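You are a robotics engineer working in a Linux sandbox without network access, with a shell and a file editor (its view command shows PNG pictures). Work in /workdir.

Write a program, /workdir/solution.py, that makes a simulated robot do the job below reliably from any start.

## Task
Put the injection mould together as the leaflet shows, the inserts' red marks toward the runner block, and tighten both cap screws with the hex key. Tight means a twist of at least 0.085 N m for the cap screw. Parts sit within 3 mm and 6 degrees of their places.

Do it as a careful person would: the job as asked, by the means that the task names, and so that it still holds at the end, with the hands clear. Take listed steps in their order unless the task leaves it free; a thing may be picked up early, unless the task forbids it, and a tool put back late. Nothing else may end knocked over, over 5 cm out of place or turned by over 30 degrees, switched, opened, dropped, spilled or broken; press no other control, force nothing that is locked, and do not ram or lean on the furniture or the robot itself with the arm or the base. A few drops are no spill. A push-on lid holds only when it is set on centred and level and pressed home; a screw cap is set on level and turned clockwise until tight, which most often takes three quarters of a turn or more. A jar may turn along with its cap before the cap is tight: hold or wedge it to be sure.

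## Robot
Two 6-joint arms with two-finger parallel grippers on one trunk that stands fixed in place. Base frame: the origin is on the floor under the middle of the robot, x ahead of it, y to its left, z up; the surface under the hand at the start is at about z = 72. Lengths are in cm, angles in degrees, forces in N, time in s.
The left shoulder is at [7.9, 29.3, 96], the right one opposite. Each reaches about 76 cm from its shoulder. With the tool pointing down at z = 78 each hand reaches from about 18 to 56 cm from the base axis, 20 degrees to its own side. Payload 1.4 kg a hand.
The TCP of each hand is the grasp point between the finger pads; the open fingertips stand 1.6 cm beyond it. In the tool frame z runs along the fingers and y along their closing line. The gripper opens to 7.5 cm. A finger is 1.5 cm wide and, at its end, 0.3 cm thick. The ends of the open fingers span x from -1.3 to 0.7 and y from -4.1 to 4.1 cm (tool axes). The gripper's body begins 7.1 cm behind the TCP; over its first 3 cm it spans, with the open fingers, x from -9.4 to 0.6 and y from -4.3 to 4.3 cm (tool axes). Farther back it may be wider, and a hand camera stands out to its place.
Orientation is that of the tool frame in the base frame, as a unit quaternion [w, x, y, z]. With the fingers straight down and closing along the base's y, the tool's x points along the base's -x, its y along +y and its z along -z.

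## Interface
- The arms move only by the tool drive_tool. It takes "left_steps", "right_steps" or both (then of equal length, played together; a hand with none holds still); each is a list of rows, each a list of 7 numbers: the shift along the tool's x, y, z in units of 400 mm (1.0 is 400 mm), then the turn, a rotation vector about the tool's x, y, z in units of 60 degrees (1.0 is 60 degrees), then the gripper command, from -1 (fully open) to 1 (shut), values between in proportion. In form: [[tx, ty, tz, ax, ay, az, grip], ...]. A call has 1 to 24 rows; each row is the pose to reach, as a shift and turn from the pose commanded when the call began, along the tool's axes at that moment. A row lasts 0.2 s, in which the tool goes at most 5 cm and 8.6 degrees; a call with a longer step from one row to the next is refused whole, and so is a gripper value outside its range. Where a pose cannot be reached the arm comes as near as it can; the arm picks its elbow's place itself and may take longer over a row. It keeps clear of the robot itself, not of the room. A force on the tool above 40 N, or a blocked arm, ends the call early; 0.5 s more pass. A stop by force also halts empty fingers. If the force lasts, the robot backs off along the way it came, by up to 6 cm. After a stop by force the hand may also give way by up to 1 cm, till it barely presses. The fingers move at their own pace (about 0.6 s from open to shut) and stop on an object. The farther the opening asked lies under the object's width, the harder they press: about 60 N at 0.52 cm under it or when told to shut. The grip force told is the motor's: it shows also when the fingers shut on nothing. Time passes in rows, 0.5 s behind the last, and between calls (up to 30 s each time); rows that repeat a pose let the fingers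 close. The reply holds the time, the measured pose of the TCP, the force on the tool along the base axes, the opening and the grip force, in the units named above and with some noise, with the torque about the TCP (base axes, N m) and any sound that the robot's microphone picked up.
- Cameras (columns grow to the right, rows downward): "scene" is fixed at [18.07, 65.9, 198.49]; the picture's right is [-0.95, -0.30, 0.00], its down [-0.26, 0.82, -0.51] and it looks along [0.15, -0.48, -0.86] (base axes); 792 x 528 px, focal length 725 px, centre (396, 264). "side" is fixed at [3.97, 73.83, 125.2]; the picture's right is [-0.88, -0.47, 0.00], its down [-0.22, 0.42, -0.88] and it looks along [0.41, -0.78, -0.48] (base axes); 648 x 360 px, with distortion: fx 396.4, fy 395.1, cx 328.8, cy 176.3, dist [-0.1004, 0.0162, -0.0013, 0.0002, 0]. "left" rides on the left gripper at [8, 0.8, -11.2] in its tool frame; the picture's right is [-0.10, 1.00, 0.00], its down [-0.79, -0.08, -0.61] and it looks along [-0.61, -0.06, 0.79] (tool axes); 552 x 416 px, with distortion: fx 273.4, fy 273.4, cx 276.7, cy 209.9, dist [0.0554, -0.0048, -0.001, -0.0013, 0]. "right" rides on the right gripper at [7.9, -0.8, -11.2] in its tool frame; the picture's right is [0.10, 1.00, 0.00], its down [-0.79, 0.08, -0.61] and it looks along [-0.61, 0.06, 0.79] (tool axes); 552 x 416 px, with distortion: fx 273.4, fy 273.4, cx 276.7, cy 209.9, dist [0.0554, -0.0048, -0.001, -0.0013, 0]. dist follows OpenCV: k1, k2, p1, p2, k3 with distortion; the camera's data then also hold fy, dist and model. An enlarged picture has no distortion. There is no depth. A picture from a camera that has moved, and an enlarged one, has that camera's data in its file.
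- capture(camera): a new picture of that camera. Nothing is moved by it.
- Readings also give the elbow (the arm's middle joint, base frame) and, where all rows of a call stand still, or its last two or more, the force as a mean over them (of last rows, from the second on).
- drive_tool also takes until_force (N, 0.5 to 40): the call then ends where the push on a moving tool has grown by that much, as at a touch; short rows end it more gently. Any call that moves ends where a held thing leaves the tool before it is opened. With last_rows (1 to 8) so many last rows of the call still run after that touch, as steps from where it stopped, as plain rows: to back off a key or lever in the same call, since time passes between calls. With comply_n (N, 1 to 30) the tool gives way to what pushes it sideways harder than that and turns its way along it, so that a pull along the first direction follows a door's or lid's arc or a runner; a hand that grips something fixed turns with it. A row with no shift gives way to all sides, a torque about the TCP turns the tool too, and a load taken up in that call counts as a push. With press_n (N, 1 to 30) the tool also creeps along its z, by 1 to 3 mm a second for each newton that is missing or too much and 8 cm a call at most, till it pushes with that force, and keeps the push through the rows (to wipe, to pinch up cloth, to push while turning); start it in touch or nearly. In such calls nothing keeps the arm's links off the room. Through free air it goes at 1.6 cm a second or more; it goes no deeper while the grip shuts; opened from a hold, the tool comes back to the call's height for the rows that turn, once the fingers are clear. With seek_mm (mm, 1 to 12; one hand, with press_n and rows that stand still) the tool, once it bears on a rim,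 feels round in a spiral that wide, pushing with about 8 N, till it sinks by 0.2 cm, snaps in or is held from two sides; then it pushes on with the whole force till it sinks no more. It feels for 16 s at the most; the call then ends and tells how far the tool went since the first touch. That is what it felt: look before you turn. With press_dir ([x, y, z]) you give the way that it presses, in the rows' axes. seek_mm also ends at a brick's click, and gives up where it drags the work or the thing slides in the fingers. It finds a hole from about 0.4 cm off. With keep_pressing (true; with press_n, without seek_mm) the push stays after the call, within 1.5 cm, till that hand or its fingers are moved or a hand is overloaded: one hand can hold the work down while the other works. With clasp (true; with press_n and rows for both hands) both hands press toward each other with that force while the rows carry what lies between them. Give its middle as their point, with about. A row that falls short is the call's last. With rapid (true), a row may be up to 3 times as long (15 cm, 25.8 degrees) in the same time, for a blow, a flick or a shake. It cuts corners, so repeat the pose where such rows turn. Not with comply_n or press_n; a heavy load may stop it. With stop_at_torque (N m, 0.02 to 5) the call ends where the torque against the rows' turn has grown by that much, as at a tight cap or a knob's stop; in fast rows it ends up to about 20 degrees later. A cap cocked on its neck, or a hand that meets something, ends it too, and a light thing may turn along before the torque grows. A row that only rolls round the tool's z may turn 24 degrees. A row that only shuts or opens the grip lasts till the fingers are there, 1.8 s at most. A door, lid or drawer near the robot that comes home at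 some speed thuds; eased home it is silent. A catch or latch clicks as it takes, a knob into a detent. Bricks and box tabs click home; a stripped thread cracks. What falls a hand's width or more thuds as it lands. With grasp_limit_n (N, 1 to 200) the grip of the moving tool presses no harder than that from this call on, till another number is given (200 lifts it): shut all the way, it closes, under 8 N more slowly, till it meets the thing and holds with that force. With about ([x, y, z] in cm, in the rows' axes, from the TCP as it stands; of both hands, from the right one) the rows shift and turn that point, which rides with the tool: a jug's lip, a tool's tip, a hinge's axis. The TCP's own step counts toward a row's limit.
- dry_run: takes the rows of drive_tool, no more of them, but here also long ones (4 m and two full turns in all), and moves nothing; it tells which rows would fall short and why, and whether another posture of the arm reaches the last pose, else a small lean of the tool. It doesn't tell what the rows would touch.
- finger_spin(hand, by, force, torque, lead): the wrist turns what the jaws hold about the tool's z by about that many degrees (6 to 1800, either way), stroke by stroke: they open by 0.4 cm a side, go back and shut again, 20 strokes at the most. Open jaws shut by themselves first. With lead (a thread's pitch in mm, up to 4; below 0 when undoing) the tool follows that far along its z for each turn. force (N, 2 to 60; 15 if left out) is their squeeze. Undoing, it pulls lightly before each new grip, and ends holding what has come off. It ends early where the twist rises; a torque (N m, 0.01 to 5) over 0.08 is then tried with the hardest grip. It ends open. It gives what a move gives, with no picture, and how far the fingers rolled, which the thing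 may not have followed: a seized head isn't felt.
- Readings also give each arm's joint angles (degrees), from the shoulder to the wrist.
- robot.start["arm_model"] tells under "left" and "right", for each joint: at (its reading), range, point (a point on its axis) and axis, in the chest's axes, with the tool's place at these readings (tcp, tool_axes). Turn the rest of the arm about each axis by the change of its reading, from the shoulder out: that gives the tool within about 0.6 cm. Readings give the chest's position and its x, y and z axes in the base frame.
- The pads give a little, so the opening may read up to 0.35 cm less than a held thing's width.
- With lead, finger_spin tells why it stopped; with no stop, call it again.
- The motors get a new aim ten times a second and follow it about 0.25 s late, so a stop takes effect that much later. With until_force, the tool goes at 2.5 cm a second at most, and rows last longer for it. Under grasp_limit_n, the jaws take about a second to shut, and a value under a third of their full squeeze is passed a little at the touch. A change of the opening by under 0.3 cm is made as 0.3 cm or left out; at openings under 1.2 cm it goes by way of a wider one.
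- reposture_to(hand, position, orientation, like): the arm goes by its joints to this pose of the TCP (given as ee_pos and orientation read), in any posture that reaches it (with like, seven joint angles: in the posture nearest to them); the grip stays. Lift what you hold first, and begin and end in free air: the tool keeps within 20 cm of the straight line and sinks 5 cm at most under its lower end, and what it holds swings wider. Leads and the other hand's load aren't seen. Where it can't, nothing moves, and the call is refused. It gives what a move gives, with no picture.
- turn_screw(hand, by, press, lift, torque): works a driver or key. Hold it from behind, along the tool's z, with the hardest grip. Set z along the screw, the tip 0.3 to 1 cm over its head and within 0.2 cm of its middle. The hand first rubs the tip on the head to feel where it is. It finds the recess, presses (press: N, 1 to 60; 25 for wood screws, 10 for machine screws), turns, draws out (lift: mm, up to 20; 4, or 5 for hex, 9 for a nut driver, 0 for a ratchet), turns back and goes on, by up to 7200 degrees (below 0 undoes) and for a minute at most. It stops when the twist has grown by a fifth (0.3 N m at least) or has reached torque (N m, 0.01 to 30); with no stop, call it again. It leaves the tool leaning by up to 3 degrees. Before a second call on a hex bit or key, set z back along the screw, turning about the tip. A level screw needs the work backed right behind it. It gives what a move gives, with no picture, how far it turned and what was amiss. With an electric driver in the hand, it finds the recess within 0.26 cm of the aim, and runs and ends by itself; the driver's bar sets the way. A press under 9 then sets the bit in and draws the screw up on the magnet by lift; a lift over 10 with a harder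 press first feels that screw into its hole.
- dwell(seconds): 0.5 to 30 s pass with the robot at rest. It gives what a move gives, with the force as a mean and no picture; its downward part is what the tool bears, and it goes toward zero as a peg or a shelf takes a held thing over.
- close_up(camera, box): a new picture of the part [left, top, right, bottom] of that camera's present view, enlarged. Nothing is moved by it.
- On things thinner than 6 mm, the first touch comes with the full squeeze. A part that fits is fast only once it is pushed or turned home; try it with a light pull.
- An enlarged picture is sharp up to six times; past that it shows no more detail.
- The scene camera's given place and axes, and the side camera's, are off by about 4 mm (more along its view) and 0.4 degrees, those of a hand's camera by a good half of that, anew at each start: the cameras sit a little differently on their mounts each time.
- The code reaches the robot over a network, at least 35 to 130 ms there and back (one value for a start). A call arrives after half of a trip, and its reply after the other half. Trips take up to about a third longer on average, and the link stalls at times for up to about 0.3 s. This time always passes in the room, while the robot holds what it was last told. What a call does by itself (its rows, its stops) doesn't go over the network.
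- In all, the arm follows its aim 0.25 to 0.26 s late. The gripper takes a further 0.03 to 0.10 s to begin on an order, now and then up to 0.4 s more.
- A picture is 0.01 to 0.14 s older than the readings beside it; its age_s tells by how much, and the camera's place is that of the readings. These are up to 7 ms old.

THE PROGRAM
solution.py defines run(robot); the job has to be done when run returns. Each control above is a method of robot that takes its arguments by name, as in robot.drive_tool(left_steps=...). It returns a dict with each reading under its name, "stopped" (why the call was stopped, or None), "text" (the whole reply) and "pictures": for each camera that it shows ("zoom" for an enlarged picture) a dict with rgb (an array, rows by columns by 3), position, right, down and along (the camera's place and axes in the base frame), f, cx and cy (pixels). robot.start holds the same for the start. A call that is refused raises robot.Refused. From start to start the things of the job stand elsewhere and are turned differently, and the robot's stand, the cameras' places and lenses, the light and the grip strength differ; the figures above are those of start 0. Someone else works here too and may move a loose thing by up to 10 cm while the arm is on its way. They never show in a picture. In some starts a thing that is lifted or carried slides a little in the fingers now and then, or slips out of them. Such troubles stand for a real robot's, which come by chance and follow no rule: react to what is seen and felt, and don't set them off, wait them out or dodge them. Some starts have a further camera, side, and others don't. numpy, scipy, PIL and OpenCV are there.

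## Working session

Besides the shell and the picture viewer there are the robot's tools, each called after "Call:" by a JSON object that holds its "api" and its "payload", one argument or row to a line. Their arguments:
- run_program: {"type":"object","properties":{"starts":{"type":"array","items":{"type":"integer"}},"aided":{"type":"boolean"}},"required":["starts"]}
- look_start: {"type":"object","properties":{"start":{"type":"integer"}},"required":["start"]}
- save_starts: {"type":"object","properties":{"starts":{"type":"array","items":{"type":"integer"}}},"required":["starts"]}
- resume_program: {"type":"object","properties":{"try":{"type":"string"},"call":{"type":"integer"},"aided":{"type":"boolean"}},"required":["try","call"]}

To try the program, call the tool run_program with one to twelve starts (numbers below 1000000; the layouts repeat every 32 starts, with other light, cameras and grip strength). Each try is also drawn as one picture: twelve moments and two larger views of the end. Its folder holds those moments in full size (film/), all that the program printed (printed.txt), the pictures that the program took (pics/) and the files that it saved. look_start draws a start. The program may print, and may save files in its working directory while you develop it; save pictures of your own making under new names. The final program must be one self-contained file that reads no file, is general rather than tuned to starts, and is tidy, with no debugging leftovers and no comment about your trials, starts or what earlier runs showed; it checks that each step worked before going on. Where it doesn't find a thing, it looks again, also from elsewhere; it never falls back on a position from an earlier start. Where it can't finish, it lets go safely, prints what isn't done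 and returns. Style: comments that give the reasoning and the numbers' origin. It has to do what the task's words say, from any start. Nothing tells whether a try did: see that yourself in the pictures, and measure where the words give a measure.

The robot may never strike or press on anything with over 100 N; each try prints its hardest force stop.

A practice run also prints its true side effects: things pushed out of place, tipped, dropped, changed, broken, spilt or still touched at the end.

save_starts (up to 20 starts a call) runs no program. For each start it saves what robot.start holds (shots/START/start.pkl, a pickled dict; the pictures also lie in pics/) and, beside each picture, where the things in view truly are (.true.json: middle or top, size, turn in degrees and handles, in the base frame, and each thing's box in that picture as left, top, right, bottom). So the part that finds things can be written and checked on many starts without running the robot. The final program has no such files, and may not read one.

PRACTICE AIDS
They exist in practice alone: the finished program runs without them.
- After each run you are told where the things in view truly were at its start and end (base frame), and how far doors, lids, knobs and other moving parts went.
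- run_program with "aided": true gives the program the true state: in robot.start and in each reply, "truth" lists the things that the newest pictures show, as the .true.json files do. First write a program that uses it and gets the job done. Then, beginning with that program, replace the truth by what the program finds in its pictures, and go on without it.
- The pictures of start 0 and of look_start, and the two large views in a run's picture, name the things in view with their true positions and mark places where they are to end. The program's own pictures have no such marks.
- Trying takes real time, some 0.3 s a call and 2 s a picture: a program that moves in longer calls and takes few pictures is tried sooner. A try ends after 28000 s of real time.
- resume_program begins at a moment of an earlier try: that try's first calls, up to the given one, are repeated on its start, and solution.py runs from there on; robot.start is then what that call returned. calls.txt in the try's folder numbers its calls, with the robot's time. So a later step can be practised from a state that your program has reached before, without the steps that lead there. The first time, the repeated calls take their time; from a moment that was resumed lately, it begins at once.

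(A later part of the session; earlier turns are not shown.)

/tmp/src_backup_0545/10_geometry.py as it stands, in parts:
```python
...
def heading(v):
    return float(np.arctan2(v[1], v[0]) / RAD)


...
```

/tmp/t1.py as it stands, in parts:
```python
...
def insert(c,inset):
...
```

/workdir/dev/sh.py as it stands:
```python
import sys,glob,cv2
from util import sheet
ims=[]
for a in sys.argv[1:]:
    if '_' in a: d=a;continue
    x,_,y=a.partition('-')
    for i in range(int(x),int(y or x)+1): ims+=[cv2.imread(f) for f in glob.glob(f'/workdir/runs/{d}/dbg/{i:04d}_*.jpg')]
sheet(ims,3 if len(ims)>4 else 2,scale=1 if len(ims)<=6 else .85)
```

View /tmp/a.png

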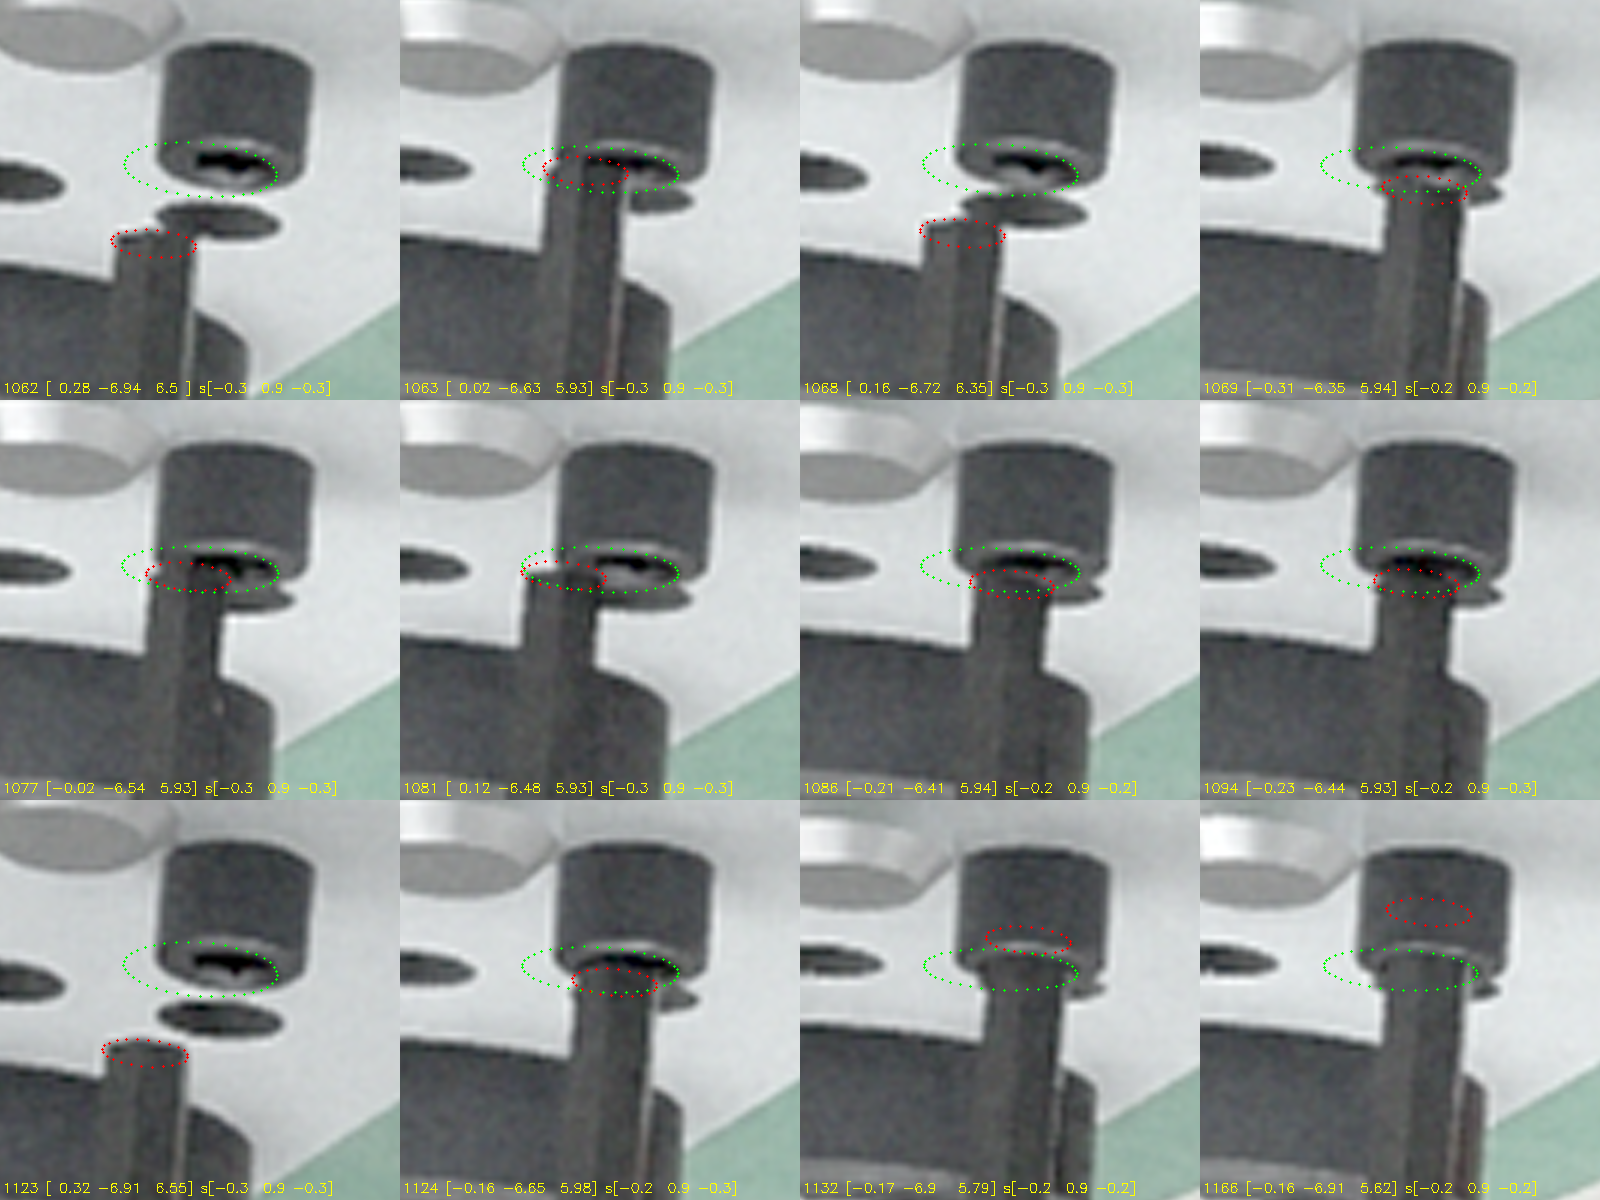

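```bash
cd /workdir && ./p - <<'E'
import sys; sys.path.insert(0,'/workdir/dev')
from lib import *
for d in sorted(glob.glob('runs/041_start*')):
    c=pickle.load(open(f'{d}/cp_18.pkl','rb'))
    print(d[9:],[(p['kind'][:5],p['T'][:2,3].round(2).tolist(),round(heading(p['T'][:3,0]),1)) for p in c['parts'] if p['kind'] in('mould plate','cap screw')])
E
./p dev/sh.py 041_start6 1062 1063 1123 1165; grep -B3 -A1 "track #1062" runs/041_start6/log.txt; grep -B8 -m1 "^FLATS" <(awk '/=== STEP 19/{f=1} f' runs/041_start6/log.txt)
```

```text
start0 [('mould', [-0.09, -0.0], -0.0), ('cap s', [0.02, -6.95], 0.0), ('cap s', [0.0, 7.04], 0.0)]
start1 [('mould', [-0.09, 0.02], 0.0), ('cap s', [0.02, -7.01], 0.0), ('cap s', [-0.0, 6.99], 0.0)]
start10 [('mould', [-0.11, -0.02], -0.0), ('cap s', [-0.06, -7.03], 0.0), ('cap s', [-0.01, 6.96], 0.0)]
start11 [('mould', [-0.1, 0.01], -0.0), ('cap s', [0.01, -7.0], 0.0), ('cap s', [-0.0, 6.95], 0.0)]
start12 [('mould', [-0.1, 0.03], 0.0), ('cap s', [0.02, -6.96], 0.0), ('cap s', [-0.02, 7.05], 0.0)]
start18 [('mould', [-0.13, -0.07], -0.1), ('cap s', [-0.03, -6.97], 0.0), ('cap s', [-0.03, 7.0], 0.0)]
start26 [('mould', [-0.04, -0.15], 0.1), ('cap s', [0.04, -6.98], 0.0), ('cap s', [0.03, 6.87], 0.0)]
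start27 [('mould', [-0.11, -0.04], -0.0), ('cap s', [0.01, 7.0], 0.0), ('cap s', [-0.02, -7.0], 0.0)]
start4 [('mould', [-0.1, -0.04], -0.1), ('cap s', [-0.1, -7.05], 0.0), ('cap s', [-0.04, 6.99], 0.0)]
start5 [('mould', [-0.08, -0.14], -0.2), ('cap s', [0.02, -6.99], 0.0), ('cap s', [-0.02, 6.93], 0.0)]
start6 [('mould', [-0.11, 0.03], -0.0), ('cap s', [0.01, -6.94], 0.0), ('cap s', [-0.01, 6.98], 0.0)]
start8 [('mould', [-0.1, 0.04], 0.0), ('cap s', [0.01, -7.0], 0.0), ('cap s', [-0.0, 6.99], 0.0)]
  track #1061 hex key True 0.91/55 [-0.01 -0.05  0.03 -0.33 -0.1  -0.02]
    jerk [ 0.1  -0.07 -0.  ] -> [ 0.03 -0.02 -0.02  0.1  -0.11 -0.  ]
  look  right t=1993.4 ok=True 265/314 [ 0.02  0.01 -0.01  0.02 -0.01  0.01]
  track #1062 hex key True 0.89/55 [-0.   -0.05  0.03 -0.32 -0.17 -0.03]
< line_up [ 0.28 -6.94  6.5 ] [ 0.37 -0.27] 177.5 [0.6, -0.6, 0.2] t 1993.4
=== STEP 19 tightening a cap screw t 1950.0 call 1343 cpu 103
    follow 16 [-18.96 -12.46  20.42 -18.95  10.93 -49.85] err [ 0.16  0.15  0.49 -0.33  0.47  0.05] tip [-0.26  0.15 -0.27]
  look #1047 right t=1955.7 ok=True 476/548 [ 0.21  0.07 -0.05 -0.22  0.14 -0.18]
  track #1048 cap screw True 0.93/43 [-0.06 -0.09 -0.17  0.07 -0.06 -0.  ]
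FLATS [ 0.01 -6.94  2.3 ] 27.436417867493873 [([39.5, -16.5, 76.9], 87.0)]
```

View /tmp/a.png

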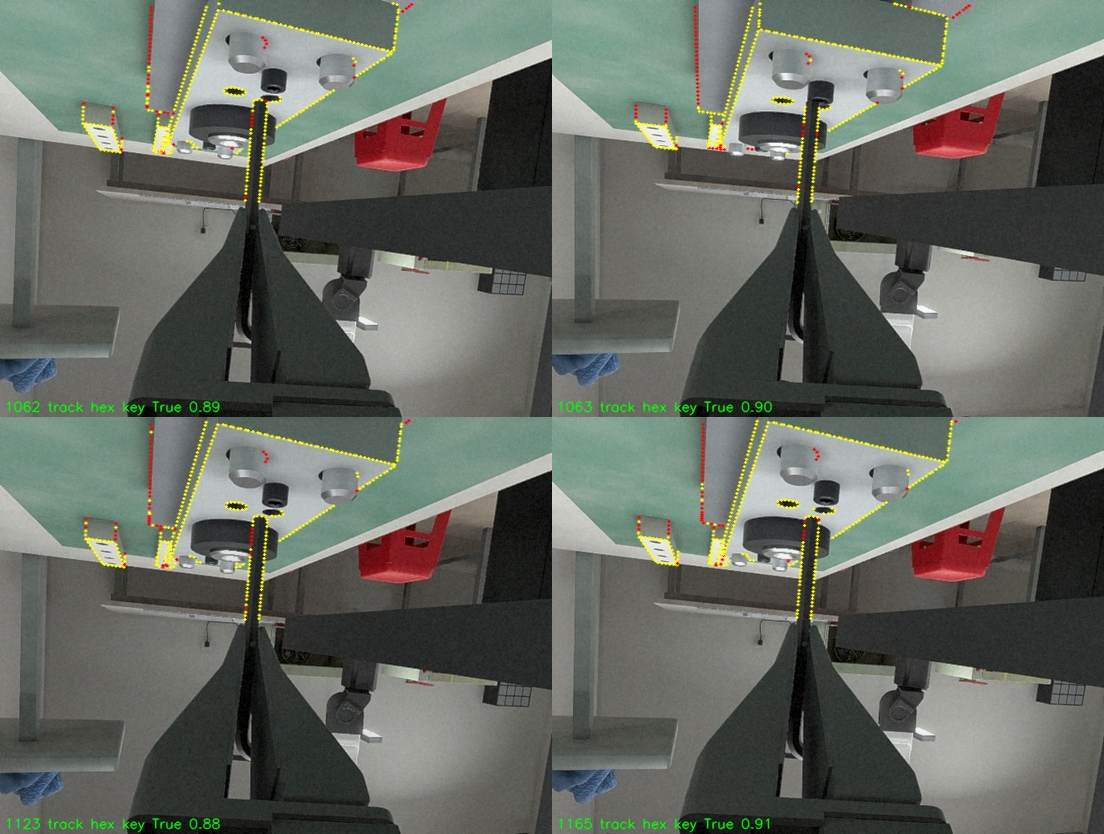

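```bash
cd /workdir; wc -l src/*.py; cat src/00_head.py src/10_geometry.py src/20_shapes.py
```

```text
    13 src/00_head.py
   226 src/10_geometry.py
   166 src/20_shapes.py
   148 src/25_kinds.py
   236 src/30_vision.py
   286 src/40_arm.py
    91 src/45_room.py
   110 src/47_plan.py
   111 src/50_bench.py
   383 src/55_finding.py
   255 src/60_handling.py
   164 src/65_screws.py
   201 src/70_job.py
  2390 total
"""Puts the injection mould together and tightens its two cap screws."""
import functools
import itertools
from contextlib import suppress

import cv2
import numpy as np
from scipy.spatial import ConvexHull
from scipy.spatial.transform import Rotation


class Setback(Exception):
    """A step didn't work out; it can be tried again from what is then seen."""
# ---------------------------------------------------------------- geometry
# Lengths are in cm and angles in degrees. A pose is a 4 x 4 matrix; a twist
# is a shift and a rotation vector, six numbers.

RAD = np.pi / 180
X, Y, Z = np.eye(3)
DOWN = np.diag([-1.0, 1.0, -1.0])   # fingers down, camera toward the robot


def norm(v):
    return float(np.linalg.norm(v))


def unit(v):
    v = np.asarray(v, float)
    return v / (np.linalg.norm(v, axis=-1, keepdims=True) + 1e-12)


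def rot(vector):
    return cv2.Rodrigues(np.asarray(vector, float) * RAD)[0]


def rotvec(R):
    skew = np.array([R[2, 1] - R[1, 2], R[0, 2] - R[2, 0], R[1, 0] - R[0, 1]]) / 2
    angle = np.arctan2(norm(skew), (np.trace(R) - 1) / 2)
    return unit(skew) * angle / RAD if angle < 3 else Rotation.from_matrix(R).as_rotvec() / RAD


def pose(R=None, p=(0, 0, 0)):
    T = np.eye(4)
    T[:3, 3] = p
    if R is not None:
        T[:3, :3] = R
    return T


def shift(*p):
    return pose(None, p if len(p) == 3 else p[0])


def turn(vector):
    return pose(rot(vector))


def inv(T):
    return pose(T[:3, :3].T, -T[:3, :3].T @ T[:3, 3])


def at(T, points):
    return np.asarray(points, float) @ T[:3, :3].T + T[:3, 3]


def from_twist(v):
    return pose(rot(v[3:]), v[:3])


def twist(T):
    return np.r_[T[:3, 3], rotvec(T[:3, :3])]


def carried(covariance, T):
    """The covariance of a twist in one frame, in another frame in which that one lies at T."""
    A = np.kron(np.eye(2), T[:3, :3])
    A[:3, 3:] = np.cross(T[:3, 3], T[:3, :3].T).T * RAD
    return A @ covariance @ A.T


def spread(*sigmas):
    return np.diag(np.array(sigmas, float) ** 2)


def angle_between(a, b):
    return float(np.arctan2(norm(np.cross(a, b)), np.dot(a, b)) / RAD)


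def swing(a, b):
    """The least rotation that takes direction a to direction b."""
    axis = np.cross(a, b)
    if norm(axis) < 1e-9:
        axis = np.cross(a, X if abs(a[0]) < 0.9 else Y)
    return rot(unit(axis) * angle_between(a, b))


def turn_about(point, R):
    return pose(R, point - R @ point)


def heading(v):
    return float(np.arctan2(v[1], v[0]) / RAD)


def wrap(angle, period=360):
    return (angle + period / 2) % period - period / 2


def weights(*sigmas):
    return np.diag(1 / np.array(sigmas, float) ** 2)


def circle(radius, z=0.0, centre=(0, 0), n=12):
    a = np.arange(n) * 2 * np.pi / n
    return np.c_[centre[0] + radius * np.cos(a), centre[1] + radius * np.sin(a), np.full(n, z)]


class Solid:
    """A convex body, kept as its faces (outward normal, offset) and a ball that holds it."""

    def __init__(self, corners):
        self.corners = np.asarray(corners, float)
        self.faces = np.unique(ConvexHull(self.corners).equations.round(5), axis=0)
        self.centre = (self.corners.min(0) + self.corners.max(0)) / 2
        self.radius = np.linalg.norm(self.corners - self.centre, axis=1).max()

    def clearance(self, points):
        """Distance of each point from the body (too small off its edges), below 0 inside."""
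        return (points @ self.faces[:, :3].T + self.faces[:, 3]).max(-1)

    def hides(self, points, eye, margin):
        a = points @ self.faces[:, :3].T + self.faces[:, 3] - margin
        b = self.faces[:, :3] @ eye + self.faces[:, 3] - margin
        t = a / np.where(np.abs(a - b) < 1e-9, 1e-9, a - b)
        enter = np.where((a > 0) & (b <= 0), t, 0).max(1)
        leave = np.where((a <= 0) & (b > 0), t, 1).min(1)
        return (enter < leave) & ~((a > 0) & (b > 0)).any(1)


def box(x, y, z):
    return Solid(list(itertools.product(x, y, z)))


class Crowd:
    """Many solids at their poses, for measuring many points' distances from them at once."""

    def __init__(self, placed):
        faces = [solid.faces @ inv(T) for solid, T in placed]
        self.firsts = np.cumsum([0] + [len(f) for f in faces[:-1]])
        self.faces = np.concatenate(faces).astype(np.float32)

    def clearance(self, points):
        beyond = self.faces[:, :3] @ points.T.astype(np.float32) + self.faces[:, 3:]
        return np.maximum.reduceat(beyond, self.firsts).min(0)


class Shape:
    """What a camera can see of a thing: sample points along its edges, the sides
    of its round parts, and the solids that hide other things or are in a hand's way.

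    An edge point has a tangent, an outward direction, and a shade: 1 where the
    inner side is known to be the darker, -1 the lighter, 0 where light decides.
    """

    def __init__(self, black=False):
        self.black = black     # such a thing shows only its outline against the background
        self.polished = False  # such a one mirrors what it stands on
        self.edges = np.zeros((0, 11))
        self.rods = []
        self.solids = []

    def add(self, points, tangents, outward, shade, step):
        n = len(points)
        self.edges = np.r_[self.edges, np.c_[points, np.broadcast_to(tangents, (n, 3)),
                                             np.broadcast_to(outward, (n, 3)),
                                             np.full(n, shade), np.full(n, step)]]
        return self

    def line(self, a, b, outward, shade=0):
        a, b = np.asarray(a, float), np.asarray(b, float)
        n = max(2, int(norm(b - a) / 0.07))
        points = a + np.outer((np.arange(n) + 1) / (n + 1), b - a)
        return self.add(points, unit(b - a), outward, shade, norm(b - a) / n)

    def outline(self, corners, shade=0):
        corners = np.asarray(corners, float)
        for a, b in zip(corners, np.roll(corners, -1, 0)):
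            away, along = (a + b) / 2 - corners.mean(0), unit(b - a)
            self.line(a, b, unit(away - along * (away @ along)), shade)
        return self

    def rectangle(self, x, y, z, shade=0):
        return self.outline([(x[0], y[0], z), (x[1], y[0], z), (x[1], y[1], z), (x[0], y[1], z)], shade)

    def rim(self, radius, z, centre=(0, 0), shade=1):
        """With a radius below 0, outward is toward the centre."""
        n = int(np.clip(abs(radius) * 110, 24, 120))
        outward = circle(1.0, n=n)
        return self.add(circle(radius, z, centre, n), np.cross(Z, outward), outward, shade, 2 * np.pi * abs(radius) / n)

    def block(self, x, y, z, foot=True, solid=True, shade=0):
        self.rectangle(x, y, z[1], shade)
        if foot:
            self.rectangle(x, y, z[0])
        for a, b in itertools.product(x, y):
            self.line((a, b, z[0]), (a, b, z[1]), unit([a - np.mean(x), b - np.mean(y), 0]))
        if solid:
            self.solids.append(box(x, y, z))
        return self

    def rod(self, radius, a, b, shade=0, solid=True):
        a, b = np.asarray(a, float), np.asarray(b, float)
        self.rods.append((radius, a, b, shade))
        if solid:
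            section = circle(radius) @ swing(Z, unit(b - a)).T
            self.solids.append(Solid(np.r_[section + a, section + b]))
        return self

    def seen_from(self, eye):
        """All edge points, with the outlines that the round parts show to this eye."""
        sides = Shape()
        for radius, a, b, shade in self.rods:
            axis = unit(b - a)
            toward = eye - a - axis * ((eye - a) @ axis)
            c = radius / max(norm(toward), radius * 1.01)
            for side in (-1, 1):
                outward = c * unit(toward) + side * np.sqrt(1 - c * c) * np.cross(axis, unit(toward))
                sides.line(a + radius * outward, b + radius * outward, outward, shade)
        return np.r_[self.edges, sides.edges]


class Body:
    """A shape at a pose. It hides what lies behind it or within the margin of its outline."""

    def __init__(self, shape, T, margin=0.08):
        self.shape, self.T, self.margin = shape, T, margin
        self.seen = 0          # edge points that were in view in the last fit
        self.length = 0.0      # of the edges that they stand for
        self.match = 0.0       # the share of them that lay on an edge of the picture
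# ---------------------------------------------------------------- the things
# The station's frame has its origin on the mat under the middle of the bolster, y along
# the bolster (to the robot's left) and z up. Sizes were measured in enlarged pictures.
# A part's own frame has its origin in the middle of the face that goes down in the mould.

TABLE = -0.8                 # the mat is this thick
MAT_X, MAT_Y = (-16.0, 16.9), (-43.0, 43.0)
BOLSTER_TOP, POCKET_FLOOR, INSERT_TOP, PLATE_TOP = 2.8, 1.6, 4.0, 5.4
PILLAR_HOLES = [(x, y) for x in (1.6, -1.6) for y in (-9.0, 9.0)]
CORE_HOLES = [(x, y) for x in (0.85, -0.85) for y in (-4.3, 4.3)]
SCREW_HOLES = [(0.0, -7.0), (0.0, 7.0)]
PIN_RACK_HOLES = [(2.0, 25.1 + 3.6 * k) for k in range(5)]
PILLAR_RACK_HOLES = [(9.5, 25.5 + 4.5 * k) for k in range(4)]
SCREW_RACK_HOLES = [(-7.5, -22.17), (-7.5, -26.0)]
PIN_RACK_TOP, PILLAR_RACK_TOP, SCREW_RACK_TOP = 1.4, 2.18, 2.56
SCREW_LENGTH, RECESS_DEPTH = 3.7, 0.4
SCREW_START, SCREW_HOME = 2.7, 2.29     # the height of a screw's tip on the thread's beginning, and run down
HOLE_FLOOR = 0.4             # of the holes in the racks and in the bolster


def span(half, middle=0.0):
    return middle - half, middle + half


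def mat_shape():
    shape = Shape().block(MAT_X, MAT_Y, (TABLE, 0), foot=False)
    shape.solids.append(box(span(60), span(90), (TABLE - 5, TABLE)))
    return shape


def leaflet_shape():
    """The foot of the leaflet, in strips. Its pictures of the parts are not to be taken for parts."""
    shape = Shape()
    shape.solids = [Solid([(x, y + across, z) for across in (0, 13) for x, z in ((22.5, -1), (27, 9), (30, -1))])
                    for y in range(-27, 25, 13)]
    return shape


def racks_shape():
    shape = Shape()
    for x, y, top in [((0.7, 3.3), (23.3, 41.3), PIN_RACK_TOP), ((8.0, 11.0), (23.5, 41.0), PILLAR_RACK_TOP),
                      ((-9.1, -5.9), (-32.7, -20.36), SCREW_RACK_TOP),
                      ((-1.65, 3.55), (-34.52, -32.52), 1.32), ((-1.65, 0.73), (-27.0, -26.0), 1.32)]:
        shape.block(x, y, (0, top), foot=False, shade=-1)
    for centre in PIN_RACK_HOLES:
        shape.rim(0.455, PIN_RACK_TOP, centre)
    for centre in SCREW_RACK_HOLES:
        shape.rim(0.35, SCREW_RACK_TOP, centre)
    return shape


def bolster_shape():
    shape = Shape().block(span(4.5), span(11.5), (0, BOLSTER_TOP), foot=False, solid=False)
    for centre in PILLAR_HOLES:
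        shape.rim(0.615, BOLSTER_TOP, centre)
    for centre in SCREW_HOLES:
        shape.rim(0.3, BOLSTER_TOP, centre)
    for y in (span(2.14, -3.6), span(1.14), span(2.14, 3.6)):
        shape.rectangle(span(2.14), y, BOLSTER_TOP)
    shape.rim(0.415, POCKET_FLOOR)
    # The floor, and the walls round and between the pockets.
    shape.solids += [box(span(4.5), span(11.5), (0, POCKET_FLOOR))]
    for side in (-1, 1):
        for x, y in [((2.14 * side, 4.5 * side), span(11.5)), (span(2.14), (5.74 * side, 11.5 * side)),
                     (span(2.14), (1.14 * side, 1.46 * side))]:
            shape.solids.append(box(x, y, (POCKET_FLOOR, BOLSTER_TOP)))
    return shape


def pin_shape(radius, length, chamfer):
    shape = Shape().rod(radius, (0, 0, chamfer), (0, 0, length - chamfer))
    for z, inward in ((0, chamfer), (length, -chamfer)):
        shape.rim(radius - chamfer, z, shade=0).rim(radius, z + inward, shade=0)
    return shape


def block_shape(x, y, top):
    """Half its length and width, and the height of its face. Its foot has a chamfer of 0.12 cm."""
    shape = Shape().block(span(x), span(y), (0.12, 2.4)).rectangle(span(x - 0.12), span(y - 0.12), 0)
    shape.solids = [Solid([(a, b, z) for inset, z in ((0.12, 0), (0, 0.12), (0, top)) for a in span(x - inset) for b in span(y - inset)])]
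    return shape


def insert_shape():
    """The red marks lie on a ledge on the side toward -x."""
    shape = block_shape(2.1, 2.1, 2.2)
    for side in (-1, 1):
        shape.rim(0.42, 2.2, (0.7, 0.85 * side), shade=0)
        shape.rectangle((-2.08, -1.71), (0.4 * side, 1.6 * side), 2.42)
    shape.solids.append(box((-2.1, -1.7), span(2.1), (0.12, 2.4)))
    return shape


def runner_shape():
    shape = block_shape(1.1, 2.1, 2.4)
    for x, y in itertools.product((-1, 1), span(0.23)):      # the groove across its top
        shape.line((0.45 * x, y, 2.4), (1.1 * x, y, 2.4), Y).line((1.1 * x, y, 2.4), (1.1 * x, y, 2.2), Y)
        shape.line((1.1 * x, y, 2.2), (1.1 * x, 0, 2.2), Z)
    return shape.rim(0.46, 2.4).rim(0.46, 0)


def plate_shape():
    shape = Shape().block(span(2.8), span(10.5), (0, 1.4))
    for radius, centres in ((0.65, PILLAR_HOLES), (0.475, CORE_HOLES), (0.335, SCREW_HOLES), (0.615, [(0, 0)])):
        for centre in centres:
            shape.rim(radius, 1.4, centre, shade=0)
    return shape


def screw_shape():
    shape = Shape(black=True).rod(0.293, (0, 0, 0.1), (0, 0, 3.1), 1).rod(0.486, (0, 0, 3.1), (0, 0, 3.69), 1)
    return shape.rim(0.22, 0.02).rim(0.29, 0.11).rim(0.486, 3.1).rim(0.48, 3.7)


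def bush_shape():
    shape = Shape().rod(0.6, (0, 0, 0.1), (0, 0, 1.4)).rod(1.3, (0, 0, 1.4), (0, 0, 2.68))
    for radius, z in ((0.5, 0), (1.3, 1.4), (1.3, 2.68), (1.18, 2.8), (0.67, 2.8)):
        shape.rim(radius, z, shade=0)
    return shape


def ring_shape():
    shape = Shape(black=True).rod(2.4, (0, 0, 0), (0, 0, 1.1), solid=False)
    for radius, z in itertools.product((2.4, -1.33), (0, 1.1)):
        shape.rim(radius, z, shade=0)
    inner, outer = circle(1.36), circle(2.4)
    for k in range(12):
        wedge = np.r_[inner[[k - 1, k]], outer[[k - 1, k]]]
        shape.solids.append(Solid(np.r_[wedge, wedge + 1.1 * Z]))
    return shape


KEY_LENGTH, KEY_ARM = 9.26, 3.34      # to the middle of the bend, from either end


def key_shape():
    """The long arm stands on the origin; the short one points along +x."""
    shape = Shape(black=True).rod(0.27, (0, 0, 0), (0, 0, KEY_LENGTH - 0.7))
    shape.rod(0.27, (0.7, 0, KEY_LENGTH), (KEY_ARM, 0, KEY_LENGTH)).rim(0.27, 0, shade=0)
    section = circle(0.27, n=6)[:, [2, 1, 0]] + (KEY_ARM, 0, KEY_LENGTH)
    shape.outline(section).solids.append(box((-0.2, 0.7), span(0.25), (KEY_LENGTH - 0.7, KEY_LENGTH + 0.2)))
    return shape


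# One finger in the tool's axes: (x, z) round its face, and its thickness there.
FINGER_TIP = [(0.6, 1.6, 0.3), (-0.5, 1.6, 0.3), (-1.4, 0.7, 0.45), (-2.66, -1.13, 0.77), (0.6, -1.13, 0.77)]
FINGER_ROOT = [(0.6, -1.13, 0.77), (-2.66, -1.13, 0.77), (-5.1, -3.5, 1.75), (-7, -4.5, 2.2), (0.6, -6.1, 2.9), (-7, -6.1, 2.4)]


@functools.lru_cache(None)
def hand_shape(opening):
    """The fingers at an opening, and the gripper's body as far as the hand's camera sees it."""
    shape = Shape()
    for side in (-1, 1):
        def point(x, z, thickness=0.0):
            return x, side * (opening / 2 + thickness), z
        for piece in (FINGER_TIP, FINGER_ROOT):
            shape.solids.append(Solid([point(*p) for p in piece] + [point(*p[:2]) for p in piece]))
        outer = [point(0.58, 1.4, 0.33), point(0.6, -1.13, 0.77), point(0.6, -3.5, 1.75)]
        inner = [point(0.4, 1.61), point(-0.5, 1.61), point(-1.39, 0.7), point(-3.05, -1.7)]
        for points, outward in ((outer, side * Y), (inner, -side * Y)):
                shape.line(a, b, outward, 1)
        shape.line(point(0.58, 1.6, 0.03), point(0.58, 1.6, 0.2), Z, 1)
    shape.solids += [box((-9.4, 0.9), span(5.5), (-10, -5.3))]
    return shape
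```

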